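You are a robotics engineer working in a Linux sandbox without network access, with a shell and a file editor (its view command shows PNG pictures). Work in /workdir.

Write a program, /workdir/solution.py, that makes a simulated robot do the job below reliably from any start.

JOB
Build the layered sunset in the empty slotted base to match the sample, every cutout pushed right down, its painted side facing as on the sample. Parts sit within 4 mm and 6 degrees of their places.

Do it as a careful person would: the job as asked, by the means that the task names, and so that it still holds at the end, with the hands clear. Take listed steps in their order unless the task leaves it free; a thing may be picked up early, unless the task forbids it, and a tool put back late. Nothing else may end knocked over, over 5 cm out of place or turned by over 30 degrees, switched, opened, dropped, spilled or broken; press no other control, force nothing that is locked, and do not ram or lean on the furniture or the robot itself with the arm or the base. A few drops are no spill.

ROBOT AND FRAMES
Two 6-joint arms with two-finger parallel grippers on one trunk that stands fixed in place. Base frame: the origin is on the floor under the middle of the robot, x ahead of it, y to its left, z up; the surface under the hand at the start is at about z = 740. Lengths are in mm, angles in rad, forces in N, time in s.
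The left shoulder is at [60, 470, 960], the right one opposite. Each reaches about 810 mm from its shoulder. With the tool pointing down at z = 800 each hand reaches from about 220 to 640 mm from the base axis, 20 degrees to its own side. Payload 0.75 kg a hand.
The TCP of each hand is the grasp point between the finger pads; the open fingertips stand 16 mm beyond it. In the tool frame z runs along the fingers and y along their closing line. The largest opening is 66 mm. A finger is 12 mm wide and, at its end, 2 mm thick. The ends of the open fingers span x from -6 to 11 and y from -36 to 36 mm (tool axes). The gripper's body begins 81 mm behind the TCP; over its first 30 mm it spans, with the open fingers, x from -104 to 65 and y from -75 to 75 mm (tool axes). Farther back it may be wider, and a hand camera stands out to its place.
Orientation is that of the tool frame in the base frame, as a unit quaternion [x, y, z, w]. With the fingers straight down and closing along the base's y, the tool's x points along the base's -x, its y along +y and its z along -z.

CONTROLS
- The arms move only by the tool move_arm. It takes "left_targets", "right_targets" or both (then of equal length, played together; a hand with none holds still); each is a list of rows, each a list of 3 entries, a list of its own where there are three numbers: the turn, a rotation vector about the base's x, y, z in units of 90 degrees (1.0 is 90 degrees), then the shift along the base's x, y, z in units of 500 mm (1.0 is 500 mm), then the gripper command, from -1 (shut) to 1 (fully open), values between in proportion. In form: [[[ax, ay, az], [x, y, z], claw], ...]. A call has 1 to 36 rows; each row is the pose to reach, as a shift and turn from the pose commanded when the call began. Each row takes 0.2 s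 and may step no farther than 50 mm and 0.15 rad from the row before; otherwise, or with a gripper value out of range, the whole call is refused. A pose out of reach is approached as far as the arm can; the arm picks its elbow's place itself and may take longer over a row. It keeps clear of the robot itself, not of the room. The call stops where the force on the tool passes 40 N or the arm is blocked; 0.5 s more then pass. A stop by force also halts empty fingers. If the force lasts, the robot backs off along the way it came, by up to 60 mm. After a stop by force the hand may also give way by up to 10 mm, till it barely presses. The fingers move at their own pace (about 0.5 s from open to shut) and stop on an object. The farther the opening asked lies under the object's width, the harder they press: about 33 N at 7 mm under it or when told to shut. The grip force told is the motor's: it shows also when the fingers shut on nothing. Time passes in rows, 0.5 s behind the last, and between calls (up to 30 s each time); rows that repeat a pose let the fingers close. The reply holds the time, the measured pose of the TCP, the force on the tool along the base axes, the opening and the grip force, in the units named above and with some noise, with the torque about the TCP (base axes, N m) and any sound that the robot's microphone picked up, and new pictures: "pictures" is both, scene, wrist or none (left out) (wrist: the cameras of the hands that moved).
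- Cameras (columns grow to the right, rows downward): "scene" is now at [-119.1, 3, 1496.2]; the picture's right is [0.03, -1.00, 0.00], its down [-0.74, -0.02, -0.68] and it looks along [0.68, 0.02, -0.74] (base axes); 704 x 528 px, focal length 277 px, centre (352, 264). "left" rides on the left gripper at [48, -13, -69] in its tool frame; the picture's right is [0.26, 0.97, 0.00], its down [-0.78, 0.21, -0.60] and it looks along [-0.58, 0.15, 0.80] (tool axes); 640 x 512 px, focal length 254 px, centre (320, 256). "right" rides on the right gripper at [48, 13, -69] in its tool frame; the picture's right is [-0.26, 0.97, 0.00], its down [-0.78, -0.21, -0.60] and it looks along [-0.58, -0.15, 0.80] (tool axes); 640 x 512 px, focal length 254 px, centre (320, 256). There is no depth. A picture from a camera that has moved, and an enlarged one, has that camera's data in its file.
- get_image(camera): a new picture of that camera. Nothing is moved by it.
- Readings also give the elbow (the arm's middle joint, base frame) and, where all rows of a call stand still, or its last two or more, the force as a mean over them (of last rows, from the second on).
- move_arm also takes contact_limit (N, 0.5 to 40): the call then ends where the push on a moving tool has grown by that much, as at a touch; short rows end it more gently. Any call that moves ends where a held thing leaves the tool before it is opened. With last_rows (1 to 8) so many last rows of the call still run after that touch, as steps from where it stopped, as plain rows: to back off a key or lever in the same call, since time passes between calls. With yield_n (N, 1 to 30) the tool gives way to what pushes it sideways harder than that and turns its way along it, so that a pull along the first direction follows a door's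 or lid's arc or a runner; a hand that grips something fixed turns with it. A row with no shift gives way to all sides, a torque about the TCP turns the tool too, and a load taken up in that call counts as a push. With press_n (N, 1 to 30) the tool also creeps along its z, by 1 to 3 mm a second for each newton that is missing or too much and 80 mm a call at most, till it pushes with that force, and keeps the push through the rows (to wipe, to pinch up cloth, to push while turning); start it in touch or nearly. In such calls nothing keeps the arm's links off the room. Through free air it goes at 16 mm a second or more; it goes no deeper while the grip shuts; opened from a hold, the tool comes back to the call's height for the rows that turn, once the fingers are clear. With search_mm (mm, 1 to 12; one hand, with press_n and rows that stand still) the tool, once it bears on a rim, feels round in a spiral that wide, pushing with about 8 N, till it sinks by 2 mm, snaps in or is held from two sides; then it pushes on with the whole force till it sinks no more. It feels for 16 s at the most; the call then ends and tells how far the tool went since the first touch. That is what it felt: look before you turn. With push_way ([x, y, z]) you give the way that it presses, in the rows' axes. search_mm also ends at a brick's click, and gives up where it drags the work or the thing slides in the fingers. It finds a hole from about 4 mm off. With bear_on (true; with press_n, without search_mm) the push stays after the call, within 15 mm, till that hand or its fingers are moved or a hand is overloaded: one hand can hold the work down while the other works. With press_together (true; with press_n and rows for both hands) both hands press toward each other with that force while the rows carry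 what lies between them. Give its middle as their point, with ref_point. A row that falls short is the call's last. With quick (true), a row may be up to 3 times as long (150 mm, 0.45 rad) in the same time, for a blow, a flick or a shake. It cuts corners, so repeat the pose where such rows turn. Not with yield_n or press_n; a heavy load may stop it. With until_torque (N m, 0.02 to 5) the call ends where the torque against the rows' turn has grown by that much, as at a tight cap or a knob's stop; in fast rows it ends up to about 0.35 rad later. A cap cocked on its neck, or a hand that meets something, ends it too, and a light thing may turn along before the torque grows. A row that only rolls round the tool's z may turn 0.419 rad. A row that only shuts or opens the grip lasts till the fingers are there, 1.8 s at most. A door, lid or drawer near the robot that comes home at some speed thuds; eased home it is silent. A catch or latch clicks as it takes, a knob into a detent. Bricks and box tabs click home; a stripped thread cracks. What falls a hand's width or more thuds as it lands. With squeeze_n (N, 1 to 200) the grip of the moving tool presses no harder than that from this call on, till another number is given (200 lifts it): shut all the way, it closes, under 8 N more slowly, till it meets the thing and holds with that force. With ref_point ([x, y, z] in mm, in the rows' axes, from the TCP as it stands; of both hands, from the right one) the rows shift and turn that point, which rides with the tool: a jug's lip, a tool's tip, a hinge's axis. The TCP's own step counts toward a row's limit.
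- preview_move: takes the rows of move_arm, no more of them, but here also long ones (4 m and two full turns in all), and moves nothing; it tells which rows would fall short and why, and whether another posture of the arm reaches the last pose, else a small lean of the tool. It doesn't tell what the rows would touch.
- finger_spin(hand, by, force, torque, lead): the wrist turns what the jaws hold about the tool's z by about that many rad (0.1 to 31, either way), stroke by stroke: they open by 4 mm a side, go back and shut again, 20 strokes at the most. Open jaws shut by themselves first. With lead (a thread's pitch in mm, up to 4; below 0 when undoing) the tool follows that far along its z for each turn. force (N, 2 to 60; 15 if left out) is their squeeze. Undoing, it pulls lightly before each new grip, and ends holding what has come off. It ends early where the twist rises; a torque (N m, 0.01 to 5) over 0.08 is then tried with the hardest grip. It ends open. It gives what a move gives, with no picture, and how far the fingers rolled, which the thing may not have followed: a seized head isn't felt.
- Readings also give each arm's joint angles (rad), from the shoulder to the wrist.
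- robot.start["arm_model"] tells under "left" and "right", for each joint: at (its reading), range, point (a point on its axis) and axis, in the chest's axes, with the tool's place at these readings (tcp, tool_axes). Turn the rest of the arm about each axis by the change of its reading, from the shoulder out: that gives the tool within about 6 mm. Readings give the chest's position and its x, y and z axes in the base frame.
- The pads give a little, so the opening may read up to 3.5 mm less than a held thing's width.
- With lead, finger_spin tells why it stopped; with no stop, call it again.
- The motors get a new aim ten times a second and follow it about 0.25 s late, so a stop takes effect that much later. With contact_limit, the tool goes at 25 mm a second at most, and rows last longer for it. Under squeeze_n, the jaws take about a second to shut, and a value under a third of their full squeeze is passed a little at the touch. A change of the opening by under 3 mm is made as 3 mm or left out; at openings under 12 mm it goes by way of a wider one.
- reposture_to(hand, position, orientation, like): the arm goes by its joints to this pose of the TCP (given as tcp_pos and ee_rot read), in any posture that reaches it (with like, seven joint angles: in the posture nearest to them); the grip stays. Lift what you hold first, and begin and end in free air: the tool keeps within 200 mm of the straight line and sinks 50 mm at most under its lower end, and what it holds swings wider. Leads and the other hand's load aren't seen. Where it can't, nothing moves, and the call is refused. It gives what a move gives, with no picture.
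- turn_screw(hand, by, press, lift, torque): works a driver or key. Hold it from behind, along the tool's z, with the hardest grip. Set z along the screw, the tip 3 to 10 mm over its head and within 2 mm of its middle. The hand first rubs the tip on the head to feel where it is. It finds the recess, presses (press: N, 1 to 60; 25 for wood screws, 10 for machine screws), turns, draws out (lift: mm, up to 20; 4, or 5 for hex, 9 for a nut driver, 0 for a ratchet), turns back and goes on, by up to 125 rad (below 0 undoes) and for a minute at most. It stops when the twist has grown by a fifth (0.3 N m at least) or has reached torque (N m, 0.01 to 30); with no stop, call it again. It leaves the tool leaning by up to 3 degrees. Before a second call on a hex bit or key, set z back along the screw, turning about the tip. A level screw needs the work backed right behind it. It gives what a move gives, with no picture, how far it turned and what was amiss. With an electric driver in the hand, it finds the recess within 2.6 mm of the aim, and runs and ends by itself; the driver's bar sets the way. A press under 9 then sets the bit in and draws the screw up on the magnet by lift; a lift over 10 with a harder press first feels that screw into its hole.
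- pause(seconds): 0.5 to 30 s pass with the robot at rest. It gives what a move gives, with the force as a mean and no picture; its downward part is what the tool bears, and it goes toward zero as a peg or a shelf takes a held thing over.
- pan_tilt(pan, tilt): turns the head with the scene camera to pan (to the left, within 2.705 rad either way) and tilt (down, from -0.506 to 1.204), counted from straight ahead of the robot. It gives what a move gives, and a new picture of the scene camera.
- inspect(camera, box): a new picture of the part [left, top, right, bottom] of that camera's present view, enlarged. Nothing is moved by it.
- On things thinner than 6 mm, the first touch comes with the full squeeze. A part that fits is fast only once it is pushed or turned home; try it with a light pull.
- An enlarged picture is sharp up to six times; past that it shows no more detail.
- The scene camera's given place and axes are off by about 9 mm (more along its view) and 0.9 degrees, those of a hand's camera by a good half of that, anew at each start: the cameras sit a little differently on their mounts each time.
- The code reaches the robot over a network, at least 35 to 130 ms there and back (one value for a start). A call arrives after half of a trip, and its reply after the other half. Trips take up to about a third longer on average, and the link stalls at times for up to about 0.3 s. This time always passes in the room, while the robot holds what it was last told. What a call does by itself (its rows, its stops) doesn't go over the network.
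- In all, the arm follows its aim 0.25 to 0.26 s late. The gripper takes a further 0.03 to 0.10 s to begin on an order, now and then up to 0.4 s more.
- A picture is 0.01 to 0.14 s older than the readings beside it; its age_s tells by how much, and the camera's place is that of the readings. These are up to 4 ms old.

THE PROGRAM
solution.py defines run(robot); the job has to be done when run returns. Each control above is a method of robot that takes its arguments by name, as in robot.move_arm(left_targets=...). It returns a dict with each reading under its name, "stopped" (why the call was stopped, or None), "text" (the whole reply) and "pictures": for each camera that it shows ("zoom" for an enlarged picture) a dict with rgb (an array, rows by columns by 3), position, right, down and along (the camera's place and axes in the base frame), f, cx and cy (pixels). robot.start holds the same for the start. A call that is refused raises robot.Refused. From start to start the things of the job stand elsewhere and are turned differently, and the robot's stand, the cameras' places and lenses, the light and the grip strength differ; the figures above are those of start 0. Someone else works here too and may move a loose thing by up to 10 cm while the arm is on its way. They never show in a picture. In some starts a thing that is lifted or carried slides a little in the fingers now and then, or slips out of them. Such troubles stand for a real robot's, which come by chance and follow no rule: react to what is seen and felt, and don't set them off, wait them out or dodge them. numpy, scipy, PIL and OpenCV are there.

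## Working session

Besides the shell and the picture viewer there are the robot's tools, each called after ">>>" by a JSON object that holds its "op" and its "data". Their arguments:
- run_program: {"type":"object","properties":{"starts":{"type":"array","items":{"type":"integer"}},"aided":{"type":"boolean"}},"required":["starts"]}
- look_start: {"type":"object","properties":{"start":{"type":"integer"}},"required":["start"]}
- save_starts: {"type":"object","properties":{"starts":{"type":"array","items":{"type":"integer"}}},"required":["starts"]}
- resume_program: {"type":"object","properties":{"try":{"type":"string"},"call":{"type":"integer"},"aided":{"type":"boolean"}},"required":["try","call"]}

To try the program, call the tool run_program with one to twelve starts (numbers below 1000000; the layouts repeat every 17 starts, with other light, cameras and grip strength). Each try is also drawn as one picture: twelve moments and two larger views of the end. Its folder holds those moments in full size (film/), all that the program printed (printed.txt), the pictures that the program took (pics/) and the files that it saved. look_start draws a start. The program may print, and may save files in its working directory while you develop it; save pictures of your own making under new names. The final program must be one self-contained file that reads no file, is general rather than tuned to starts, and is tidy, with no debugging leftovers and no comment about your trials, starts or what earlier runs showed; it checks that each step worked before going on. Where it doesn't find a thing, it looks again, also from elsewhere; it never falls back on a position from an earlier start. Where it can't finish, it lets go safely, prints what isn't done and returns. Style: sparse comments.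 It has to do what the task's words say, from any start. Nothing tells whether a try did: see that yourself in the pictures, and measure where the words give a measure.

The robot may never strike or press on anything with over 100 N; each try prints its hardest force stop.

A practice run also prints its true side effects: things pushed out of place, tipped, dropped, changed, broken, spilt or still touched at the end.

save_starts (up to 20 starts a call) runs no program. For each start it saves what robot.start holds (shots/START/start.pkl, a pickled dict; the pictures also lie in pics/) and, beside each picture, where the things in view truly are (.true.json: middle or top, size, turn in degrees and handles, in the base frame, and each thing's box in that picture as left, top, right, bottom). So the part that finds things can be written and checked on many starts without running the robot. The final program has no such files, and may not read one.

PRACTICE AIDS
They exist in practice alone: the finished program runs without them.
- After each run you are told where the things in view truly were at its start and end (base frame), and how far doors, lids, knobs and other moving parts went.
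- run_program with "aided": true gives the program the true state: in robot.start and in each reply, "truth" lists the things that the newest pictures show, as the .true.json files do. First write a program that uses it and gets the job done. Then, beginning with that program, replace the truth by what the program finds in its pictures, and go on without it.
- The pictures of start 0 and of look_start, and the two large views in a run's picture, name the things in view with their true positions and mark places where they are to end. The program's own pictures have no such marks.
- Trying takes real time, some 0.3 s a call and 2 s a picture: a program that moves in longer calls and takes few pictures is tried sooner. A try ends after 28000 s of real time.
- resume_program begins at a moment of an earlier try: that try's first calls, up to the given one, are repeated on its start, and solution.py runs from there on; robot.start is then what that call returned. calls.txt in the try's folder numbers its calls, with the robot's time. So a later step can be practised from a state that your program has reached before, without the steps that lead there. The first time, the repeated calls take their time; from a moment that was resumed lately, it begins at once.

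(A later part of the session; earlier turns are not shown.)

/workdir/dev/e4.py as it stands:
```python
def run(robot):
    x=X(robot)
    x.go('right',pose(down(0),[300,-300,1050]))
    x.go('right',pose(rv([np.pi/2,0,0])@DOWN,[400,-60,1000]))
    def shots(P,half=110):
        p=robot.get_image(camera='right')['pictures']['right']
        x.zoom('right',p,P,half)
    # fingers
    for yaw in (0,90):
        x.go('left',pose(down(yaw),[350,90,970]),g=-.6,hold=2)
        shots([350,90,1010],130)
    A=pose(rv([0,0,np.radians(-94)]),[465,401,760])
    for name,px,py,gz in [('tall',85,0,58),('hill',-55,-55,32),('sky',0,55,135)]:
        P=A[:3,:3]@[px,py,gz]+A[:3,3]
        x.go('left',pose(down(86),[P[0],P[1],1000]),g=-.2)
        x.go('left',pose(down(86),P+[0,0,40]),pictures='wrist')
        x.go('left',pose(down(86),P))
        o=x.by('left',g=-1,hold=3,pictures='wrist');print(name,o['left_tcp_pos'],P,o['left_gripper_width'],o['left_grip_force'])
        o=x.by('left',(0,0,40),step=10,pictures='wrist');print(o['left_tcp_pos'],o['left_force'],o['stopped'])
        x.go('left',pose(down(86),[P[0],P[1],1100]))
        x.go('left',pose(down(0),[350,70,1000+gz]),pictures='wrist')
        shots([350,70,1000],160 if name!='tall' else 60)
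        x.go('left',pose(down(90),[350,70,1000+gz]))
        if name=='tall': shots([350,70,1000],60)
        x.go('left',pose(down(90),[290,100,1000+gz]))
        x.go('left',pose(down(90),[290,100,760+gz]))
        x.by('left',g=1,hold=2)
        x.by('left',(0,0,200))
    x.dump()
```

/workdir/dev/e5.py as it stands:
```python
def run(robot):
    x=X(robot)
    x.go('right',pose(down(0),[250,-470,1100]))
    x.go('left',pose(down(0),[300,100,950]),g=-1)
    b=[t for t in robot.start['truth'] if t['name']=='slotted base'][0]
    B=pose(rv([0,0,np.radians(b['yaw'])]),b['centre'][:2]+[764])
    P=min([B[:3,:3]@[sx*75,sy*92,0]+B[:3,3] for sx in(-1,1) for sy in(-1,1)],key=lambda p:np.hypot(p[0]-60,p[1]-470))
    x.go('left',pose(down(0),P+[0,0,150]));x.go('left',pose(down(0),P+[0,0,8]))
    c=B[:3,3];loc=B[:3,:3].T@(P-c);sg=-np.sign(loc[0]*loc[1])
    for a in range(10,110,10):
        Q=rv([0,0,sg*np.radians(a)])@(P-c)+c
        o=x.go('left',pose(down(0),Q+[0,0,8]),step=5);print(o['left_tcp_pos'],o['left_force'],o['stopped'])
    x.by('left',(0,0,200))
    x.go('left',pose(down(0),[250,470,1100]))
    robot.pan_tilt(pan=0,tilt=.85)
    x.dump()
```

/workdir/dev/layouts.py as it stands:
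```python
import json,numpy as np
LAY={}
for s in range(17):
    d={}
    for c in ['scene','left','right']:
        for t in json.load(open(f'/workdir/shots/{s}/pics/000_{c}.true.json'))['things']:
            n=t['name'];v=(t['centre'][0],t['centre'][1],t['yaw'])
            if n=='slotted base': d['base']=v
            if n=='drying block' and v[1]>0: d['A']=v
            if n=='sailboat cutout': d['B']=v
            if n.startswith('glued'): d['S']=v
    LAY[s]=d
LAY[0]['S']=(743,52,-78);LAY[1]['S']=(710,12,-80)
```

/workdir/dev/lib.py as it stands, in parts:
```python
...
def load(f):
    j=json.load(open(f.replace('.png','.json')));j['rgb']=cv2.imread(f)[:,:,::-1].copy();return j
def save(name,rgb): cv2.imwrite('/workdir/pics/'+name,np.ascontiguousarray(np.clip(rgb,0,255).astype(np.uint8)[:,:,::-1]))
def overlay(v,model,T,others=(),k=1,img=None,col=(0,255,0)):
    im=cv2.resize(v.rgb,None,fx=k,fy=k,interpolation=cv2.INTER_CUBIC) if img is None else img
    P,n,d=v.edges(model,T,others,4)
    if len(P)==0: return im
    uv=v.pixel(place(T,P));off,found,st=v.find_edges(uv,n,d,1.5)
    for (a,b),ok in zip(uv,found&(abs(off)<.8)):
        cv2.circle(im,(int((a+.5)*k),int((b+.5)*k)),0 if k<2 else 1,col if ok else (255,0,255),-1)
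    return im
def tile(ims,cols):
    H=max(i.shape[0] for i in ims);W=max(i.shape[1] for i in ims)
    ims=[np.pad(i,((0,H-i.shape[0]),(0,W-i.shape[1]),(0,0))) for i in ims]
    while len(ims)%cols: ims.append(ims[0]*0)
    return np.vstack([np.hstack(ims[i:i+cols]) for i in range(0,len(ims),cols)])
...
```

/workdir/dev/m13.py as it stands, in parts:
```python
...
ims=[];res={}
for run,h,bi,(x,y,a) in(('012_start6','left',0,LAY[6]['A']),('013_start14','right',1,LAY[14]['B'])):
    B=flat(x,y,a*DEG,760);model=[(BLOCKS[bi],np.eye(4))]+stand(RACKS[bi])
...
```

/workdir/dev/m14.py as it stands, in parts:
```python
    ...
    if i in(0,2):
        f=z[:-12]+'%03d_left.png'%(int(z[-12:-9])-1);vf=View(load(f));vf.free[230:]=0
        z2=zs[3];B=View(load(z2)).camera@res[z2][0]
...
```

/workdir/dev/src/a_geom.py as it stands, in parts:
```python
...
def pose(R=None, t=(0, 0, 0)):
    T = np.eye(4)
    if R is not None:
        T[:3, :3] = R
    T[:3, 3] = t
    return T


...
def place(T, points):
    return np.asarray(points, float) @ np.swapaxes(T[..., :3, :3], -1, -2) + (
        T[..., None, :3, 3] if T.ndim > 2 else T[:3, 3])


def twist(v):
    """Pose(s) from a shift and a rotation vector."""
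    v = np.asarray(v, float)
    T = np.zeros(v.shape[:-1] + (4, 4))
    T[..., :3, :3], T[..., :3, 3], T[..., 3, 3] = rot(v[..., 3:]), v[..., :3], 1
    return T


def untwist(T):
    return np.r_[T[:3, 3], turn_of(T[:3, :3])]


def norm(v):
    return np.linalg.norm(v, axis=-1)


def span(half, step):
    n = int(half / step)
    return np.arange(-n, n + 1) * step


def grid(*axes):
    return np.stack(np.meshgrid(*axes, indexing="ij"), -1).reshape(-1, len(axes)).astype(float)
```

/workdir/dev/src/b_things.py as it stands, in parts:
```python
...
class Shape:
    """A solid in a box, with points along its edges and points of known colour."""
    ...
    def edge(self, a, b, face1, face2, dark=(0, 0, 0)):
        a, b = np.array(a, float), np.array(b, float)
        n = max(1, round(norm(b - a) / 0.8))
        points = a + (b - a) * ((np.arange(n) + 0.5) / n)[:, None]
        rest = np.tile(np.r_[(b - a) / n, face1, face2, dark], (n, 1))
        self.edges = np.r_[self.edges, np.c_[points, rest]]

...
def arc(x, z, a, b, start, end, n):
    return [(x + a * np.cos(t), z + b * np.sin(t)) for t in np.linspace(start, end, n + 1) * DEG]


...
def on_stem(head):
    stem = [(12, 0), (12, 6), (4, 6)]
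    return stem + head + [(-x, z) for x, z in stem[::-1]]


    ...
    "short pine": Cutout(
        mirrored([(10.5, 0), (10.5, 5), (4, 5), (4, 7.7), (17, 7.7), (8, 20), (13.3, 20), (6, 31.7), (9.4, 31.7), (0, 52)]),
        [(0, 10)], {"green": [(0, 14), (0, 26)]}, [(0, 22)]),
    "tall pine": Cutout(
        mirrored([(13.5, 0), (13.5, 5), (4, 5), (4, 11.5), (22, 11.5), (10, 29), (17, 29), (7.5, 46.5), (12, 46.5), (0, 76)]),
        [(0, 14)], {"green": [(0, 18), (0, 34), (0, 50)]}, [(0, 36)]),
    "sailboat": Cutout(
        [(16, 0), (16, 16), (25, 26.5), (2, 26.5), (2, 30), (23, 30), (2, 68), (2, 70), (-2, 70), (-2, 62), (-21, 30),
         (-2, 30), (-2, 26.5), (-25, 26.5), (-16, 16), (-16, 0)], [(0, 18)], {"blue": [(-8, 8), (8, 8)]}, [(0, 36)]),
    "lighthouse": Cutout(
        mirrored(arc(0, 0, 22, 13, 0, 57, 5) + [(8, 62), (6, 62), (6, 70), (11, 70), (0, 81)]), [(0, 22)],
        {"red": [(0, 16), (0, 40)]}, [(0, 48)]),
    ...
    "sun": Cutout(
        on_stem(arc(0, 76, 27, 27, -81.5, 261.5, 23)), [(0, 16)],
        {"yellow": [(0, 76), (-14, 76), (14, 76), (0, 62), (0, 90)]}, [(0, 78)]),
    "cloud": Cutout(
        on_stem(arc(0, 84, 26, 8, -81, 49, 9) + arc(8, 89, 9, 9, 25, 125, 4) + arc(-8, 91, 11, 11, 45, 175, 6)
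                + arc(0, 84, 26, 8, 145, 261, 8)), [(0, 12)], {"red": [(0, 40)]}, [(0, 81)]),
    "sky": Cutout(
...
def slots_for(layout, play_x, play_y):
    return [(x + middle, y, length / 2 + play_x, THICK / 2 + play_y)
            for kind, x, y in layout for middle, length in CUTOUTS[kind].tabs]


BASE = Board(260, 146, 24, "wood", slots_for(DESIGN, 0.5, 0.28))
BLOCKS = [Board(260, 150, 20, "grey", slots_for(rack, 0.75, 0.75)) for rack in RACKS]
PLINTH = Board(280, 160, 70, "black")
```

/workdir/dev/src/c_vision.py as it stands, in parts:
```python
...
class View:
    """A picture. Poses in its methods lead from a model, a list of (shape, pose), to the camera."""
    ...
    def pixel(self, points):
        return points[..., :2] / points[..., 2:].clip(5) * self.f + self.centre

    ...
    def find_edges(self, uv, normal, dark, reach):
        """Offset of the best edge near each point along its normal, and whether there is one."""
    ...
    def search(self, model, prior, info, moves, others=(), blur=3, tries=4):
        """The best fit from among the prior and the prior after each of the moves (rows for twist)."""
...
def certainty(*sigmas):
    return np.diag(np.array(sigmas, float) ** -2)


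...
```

View /workdir/pics/t.png

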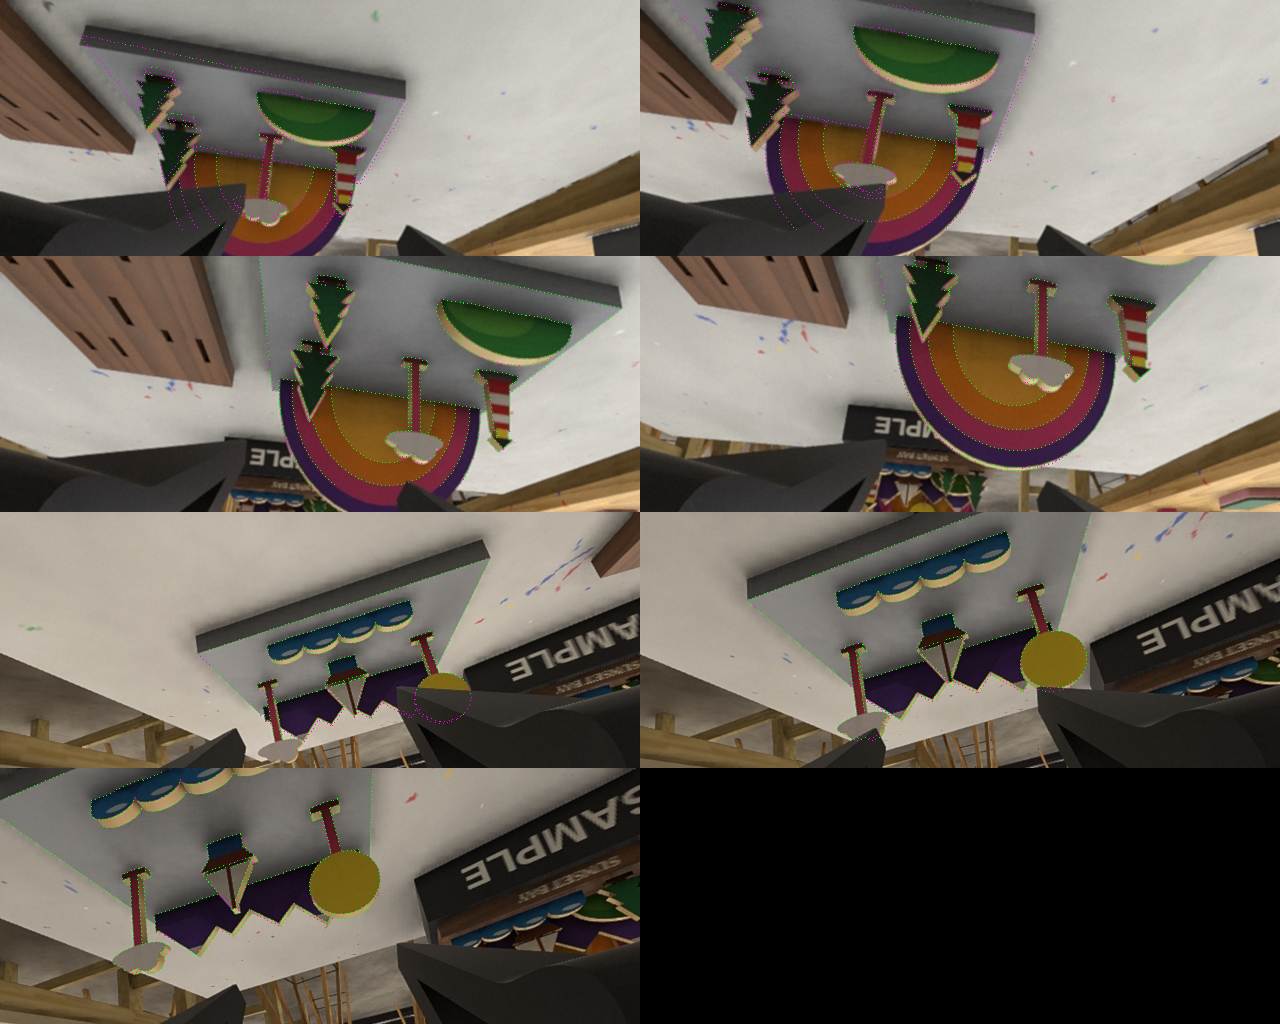

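View /workdir/pics/t2.png

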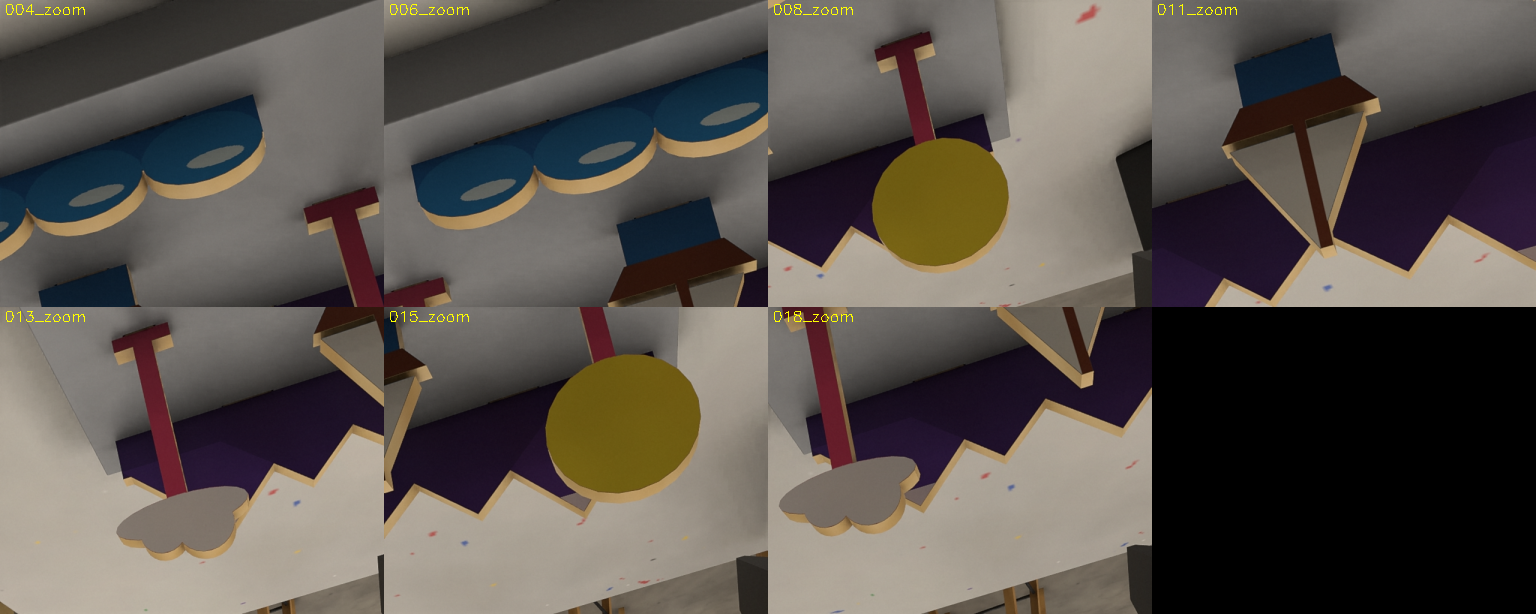

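```bash
cd /workdir/dev; sed -i "s|f=z\[:-12\]+'%03d_left.png'%(int(z\[-12:-9\])-1)|f=sorted(glob.glob('../runs/012_start6/pics/*_left.png'))[1+i]|" m14.py; python3 m14.py
```

```text
0.7522697795071336
hill 0.71 [ 0.    0.06  0.03  0.07 -0.01  0.02]
short pine 0.51 [ 0.01  0.02  0.02 -0.06 -0.01 -0.  ]
0.7980665950590763
lighthouse 0.57 [-0.08  0.56  0.02  0.05  0.06 -0.03]
cloud 0.69 [-0.05 -0.08  0.03 -0.05 -0.    0.07]
tall pine 0.56 [ 0.01 -0.08  0.04 -0.05 -0.02  0.03]
sky 0.80 [-0.06 -0.    0.03  0.06  0.05 -0.08]
sky 0.89 [-0.03  0.03  0.02  0.07 -0.03  0.12]
wave 0.98 [ 0.    0.03  0.02  0.15 -0.01  0.03]
wave 0.99 [ 0.01  0.    0.02  0.19 -0.03 -0.01]
sun 0.73 [-0.04 -0.03  0.02 -0.    0.03 -0.01]
sailboat 0.45 [ 0.03  0.01  0.02 -0.01 -0.05  0.02]
cloud 0.84 [ 0.01 -0.06  0.03 -0.01 -0.04  0.04]
mountain 0.96 [ 0.01  0.05  0.01  0.04  0.   -0.  ]
mountain 0.88 [ 0.03  0.04  0.01  0.06 -0.03 -0.03]
```

View /workdir/pics/t.png

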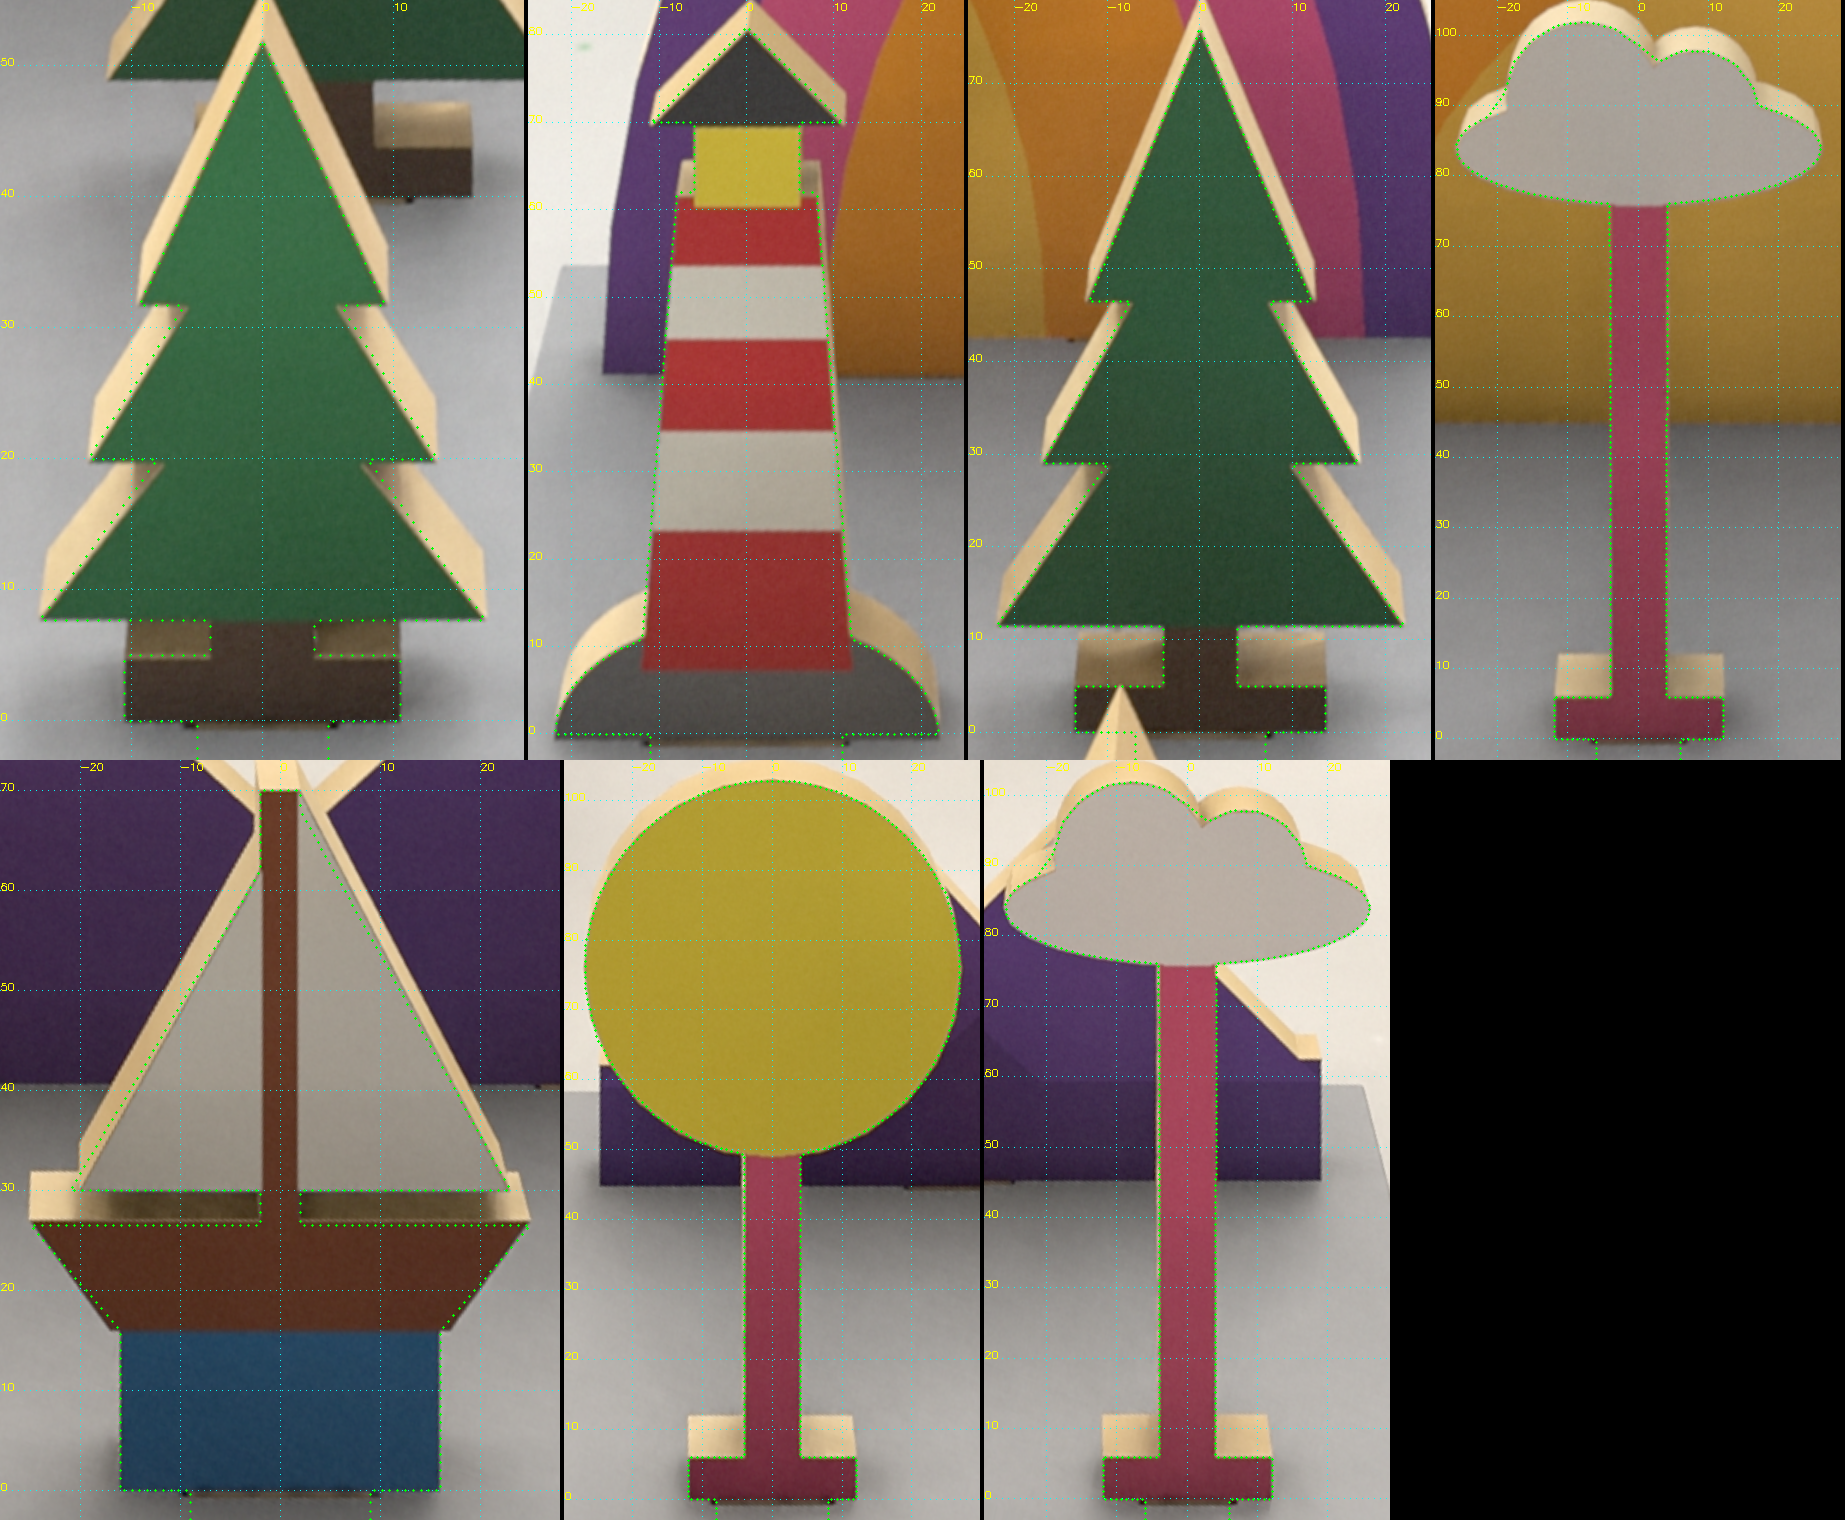

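View /workdir/pics/t2.png

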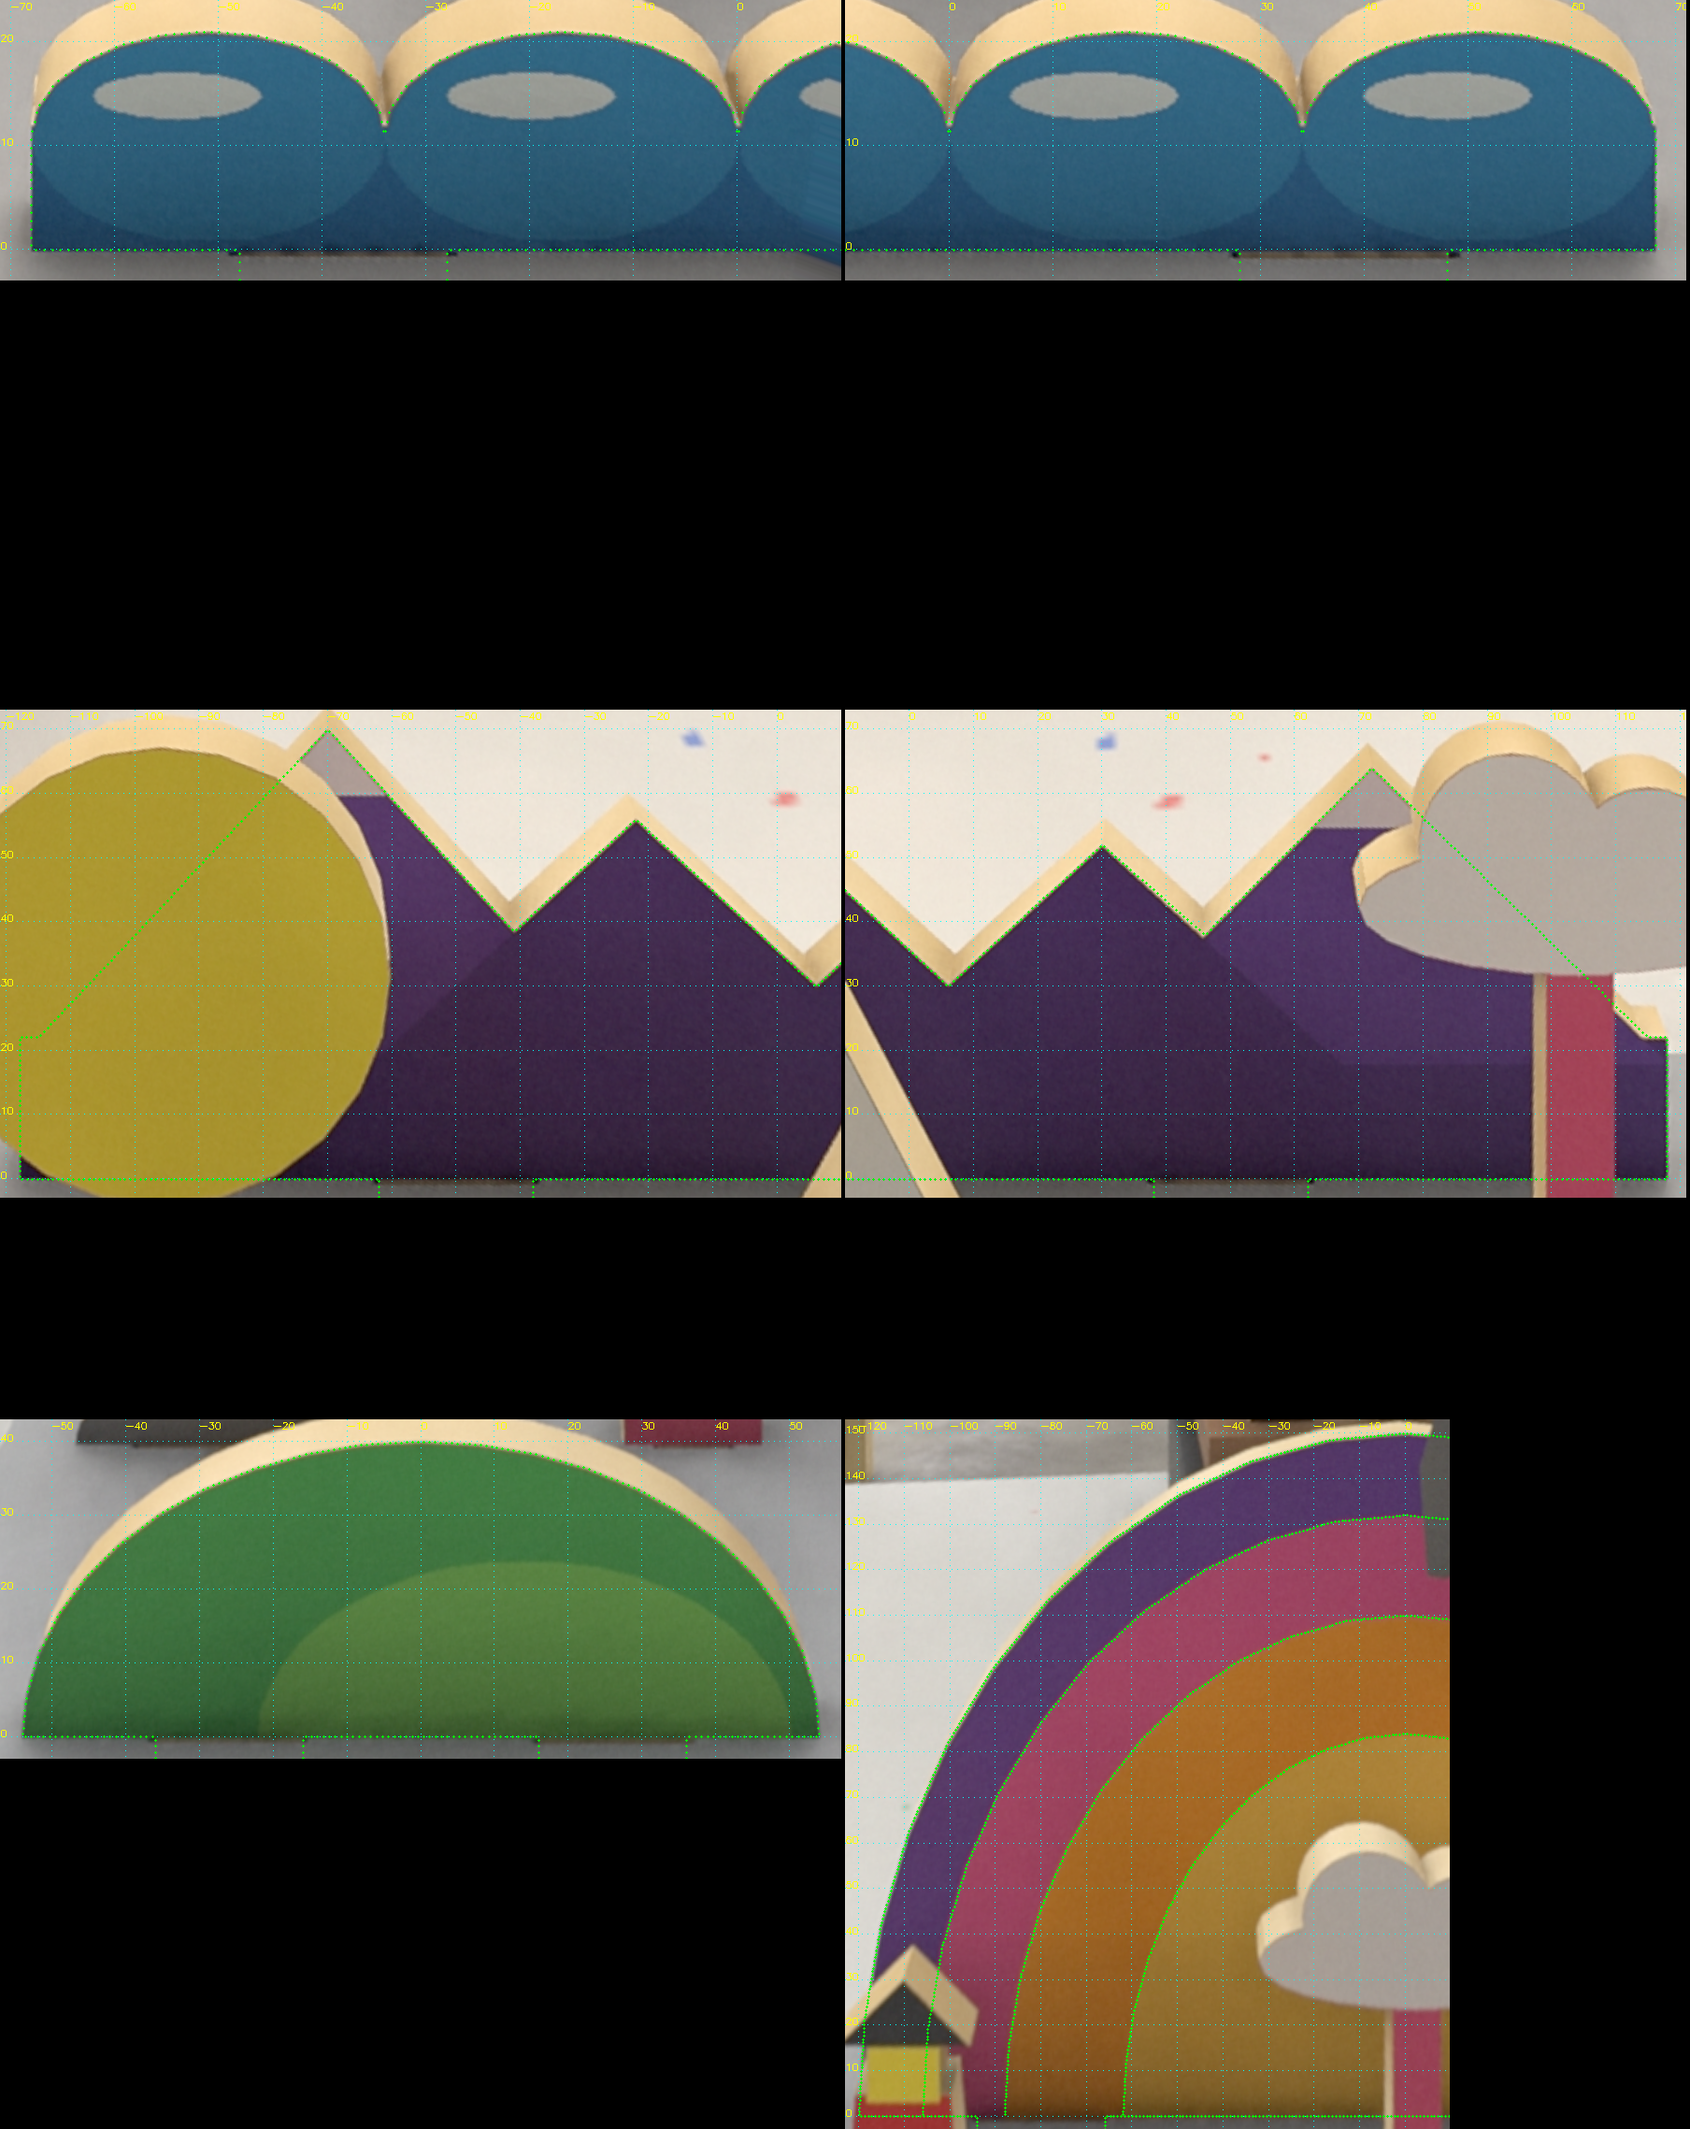

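```bash
cd /workdir/dev; python3 - <<'EOF'
s=open('src/b_things.py').read()
s=s.replace("(4, 7.7), (17, 7.7), (8, 20), (13.3, 20), (6, 31.7), (9.4, 31.7), (0, 52)","(4, 7.8), (17, 7.8), (7.4, 19.8), (13.3, 19.8), (5.7, 31.7), (9.35, 31.7),\n                  (0, 52)")
s=s.replace("(4, 11.5), (22, 11.5), (10, 29), (17, 29), (7.5, 46.5), (12, 46.5), (0, 76)","(4, 11.4), (22, 11.4), (9.6, 28.9), (17.2, 28.9), (7.4, 46.4),\n                  (12.1, 46.4), (0, 76)")
a=s.index("        [(16, 0), (16, 16)");b=s.index('[(0, 18)], {"blue"')
s=s[:a]+"""        [(16, 0), (16, 16), (17, 16), (25, 27), (1.8, 27), (1.8, 30), (23, 30), (1.8, 69), (1.8, 70), (-1.8, 70),
         (-1.8, 62), (-20, 30), (-1.8, 30), (-1.8, 27), (-25, 27), (-17, 16), (-16, 16), (-16, 0)],
        """+s[b:]
s=s.replace("on_stem(arc(0, 76, 27, 27, -81.5, 261.5, 23))","on_stem([(4, 49.5)] + arc(0, 76, 27, 27, -75, 255, 22) + [(-4, 49.5)])")
s=s.replace("arc(-8, 91, 11, 11, 45, 175, 6)\n                + arc(0, 84, 26, 8, 145, 261, 8))","arc(-8, 91, 11, 11, 45, 165, 6)\n                + arc(0, 84, 26, 8, 136.5, 261, 9))")
s=s.replace("arc(8, 89, 9, 9, 25, 125, 4)","arc(8, 89, 9, 9, 25, 131, 5)").replace("(0, 0, 22, 13, 0, 57, 5)","(0, 0, 22, 13, 0, 57.4, 5)")
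s=s.replace("slots_for(rack, 0.75, 0.75)","slots_for(rack, 1.0, 0.7)")
open('src/b_things.py','w').write(s)
EOF
cat > m15.py <<'EOF'
from lib import *
from scipy.optimize import least_squares
from scipy.sparse import lil_matrix
def lines(p,w):
    xn,xf,t0,b,c,e,a,y0=p;L=[]
    for s in(-1,1):
        y=w/2+y0
        L+=[((xn+c,s*(y+t0+b),15),(xn+c*30,s*(y+t0+b*30),-14),(-1,-.2*s,0)),((-xf-e,s*(y+a),15),(-xf-e*50,s*(y+a*50),-34),(.3,s,0)),((xn-1.5,s*y,16),(1.5-xf,s*y,16),(0,s,-.3))]
    return L
def shape(p,w):
    S=Shape((0,0,900),(1,1,901))
    for a,b,d in lines(p,w): S.edge(a,b,-UP,-UP,d)
    return S
D=[]
def tool(o,h): return pose(Rotation.from_quat(o[h+'_ee_rot']).as_matrix(),o[h+'_tcp_pos'])
for s in range(17):
    st=pickle.load(open(f'../shots/{s}/start.pkl','rb'))
    for h in('left','right'):
        v=View(st['pictures'][h]);D.append(((s,h),v,inv(v.camera)@tool(st,h),66.))
for run,h,s in(('013_start14','right',14),('012_start6','left',6),('012_start14','left',14)):
    for t,o,c in pickle.load(open(f'../runs/{run}/log.pkl','rb')):
        if t=='finger':
            v=View(o['pictures'][h]);D.append(((s,h),v,inv(v.camera)@tool(o,h),o[h+'_gripper_width']))
print(inv(D[0][2]),inv(D[1][2]),D[0][1].f,D[2][1].f,inv(D[2][2]))
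keys=sorted({d[0] for d in D});p=np.array([5.5,5.5,1.5,.39,.27,.33,.08,0]);E={k:np.zeros(6) for k in keys}
info=certainty(4,4,4,.012,.012,.012)
for it in range(5):
    obs=[]
    for k,v,T0,w in D:
        m=[(shape(p,w),np.eye(4))]
        if it<3 and w>60:
            f=v.search(m,T0,info,grid(span(9,1),span(9,1),span(9,1.5),[0],[0],[0]),blur=2);E[k]=untwist(inv(T0)@f.T)
        T=T0@twist(E[k])
        for j,(a,b,d) in enumerate(lines(p,w)):
            a,b=np.array(a),np.array(b);t=np.linspace(0,1,14 if j%3<2 else 4);P=a+(b-a)*t[:,None]
            uv=v.pixel(place(T,P));way=uv[-1]-uv[0];n=np.array([-way[1],way[0]])/norm(way)
            sg=np.sign((v.pixel(place(T,P+.1*np.array(d)))-uv)@n)
            off,found,st=v.find_edges(uv,np.tile(n,(len(t),1)),sg,[8,5,3,2,2][it])
            found&=st>.6
            if found.any() and (w>10 or j%3==0): obs.append((k,v,T0,w,j,t[found],(uv+n*off[:,None])[found],n))
    def res(x):
        r=[];Ts={k:twist(x[8+6*i:14+6*i]) for i,k in enumerate(keys)}
        for k,v,T0,w,j,t,g,n in obs:
            a,b,_=lines(x[:8],w)[j];a,b=np.array(a),np.array(b)
            r.append((v.pixel(place(T0@Ts[k],a+(b-a)*t[:,None]))-g)@n)
        return np.concatenate(r+[(x[8:].reshape(-1,6)/[4,4,4,.012,.012,.012]*.3).ravel()])
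    N=sum(len(o[5]) for o in obs);S=lil_matrix((N+6*len(keys),8+6*len(keys)));r0=0
    for o in obs:
        i=keys.index(o[0]);S[r0:r0+len(o[5]),:8]=1;S[r0:r0+len(o[5]),8+6*i:14+6*i]=1;r0+=len(o[5])
    for i in range(6*len(keys)): S[N+i,8+i]=1
    r=least_squares(res,np.r_[p,np.ravel([E[k] for k in keys])],loss='cauchy',f_scale=[2,1,.5,.4,.3][it],jac_sparsity=S,x_scale='jac',max_nfev=40)
    p=r.x[:8];E={k:r.x[8+6*i:14+6*i] for i,k in enumerate(keys)};print(p.round(3).tolist(),N,np.median(abs(r.fun[:N])))
A=np.array([E[k] for k in keys])*[1,1,1,57,57,57];print(A.mean(0),A.std(0));print(A[:6])
save('t.png',tile([overlay(v,[(shape(p,w),np.eye(4))],T0@twist(E[k]),k=2)[280:800,300:1000] for k,v,T0,w in D[:2]+D[34:38]],3))
EOF
python3 m15.py
```

```text
[[  0.26  -0.77  -0.58  47.05]
 [  0.97   0.21   0.15 -13.32]
 [ -0.    -0.6    0.8  -68.35]
 [  0.     0.     0.     1.  ]] [[ -0.26  -0.78  -0.58  49.35]
 [  0.97  -0.21  -0.15  13.84]
 [ -0.    -0.6    0.8  -69.68]
 [  0.     0.     0.     1.  ]] 254.0 254.0 [[  0.26  -0.77  -0.58  48.06]
 [  0.97   0.21   0.15 -13.14]
 [  0.    -0.6    0.8  -68.76]
 [  0.     0.     0.     1.  ]]
[5.404, 4.941, 1.954, 0.355, 0.251, 0.322, 0.092, -0.258] 2598 0.3196696842562129
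[5.24, 4.66, 1.851, 0.369, 0.247, 0.326, 0.094, -0.249] 2580 0.19037915943659892
[5.197, 4.584, 1.901, 0.373, 0.246, 0.327, 0.094, -0.192] 2534 0.16004214450309776
[5.171, 4.584, 1.887, 0.378, 0.244, 0.328, 0.094, -0.159] 2515 0.1346085428320459
[5.151, 4.602, 1.902, 0.382, 0.243, 0.329, 0.095, -0.129] 2514 0.12629852680247944
[ 3.78  0.39  0.11 -0.03  1.19  0.01] [4.68 3.13 4.66 0.34 0.43 0.38]
[[ 2.94  2.36 -2.5   0.35  1.25  0.02]
 [ 9.05 -0.79  0.61 -0.04  1.64  0.37]
 [ 4.16 -4.32 -0.18  0.09  1.11  0.28]
 [ 3.35  3.92 -3.84 -0.07  1.22  0.27]
 [ 4.05 -1.2  -4.38  0.32  1.08  0.47]
 [10.55 -1.17  5.76 -0.33  1.71  0.22]]
```

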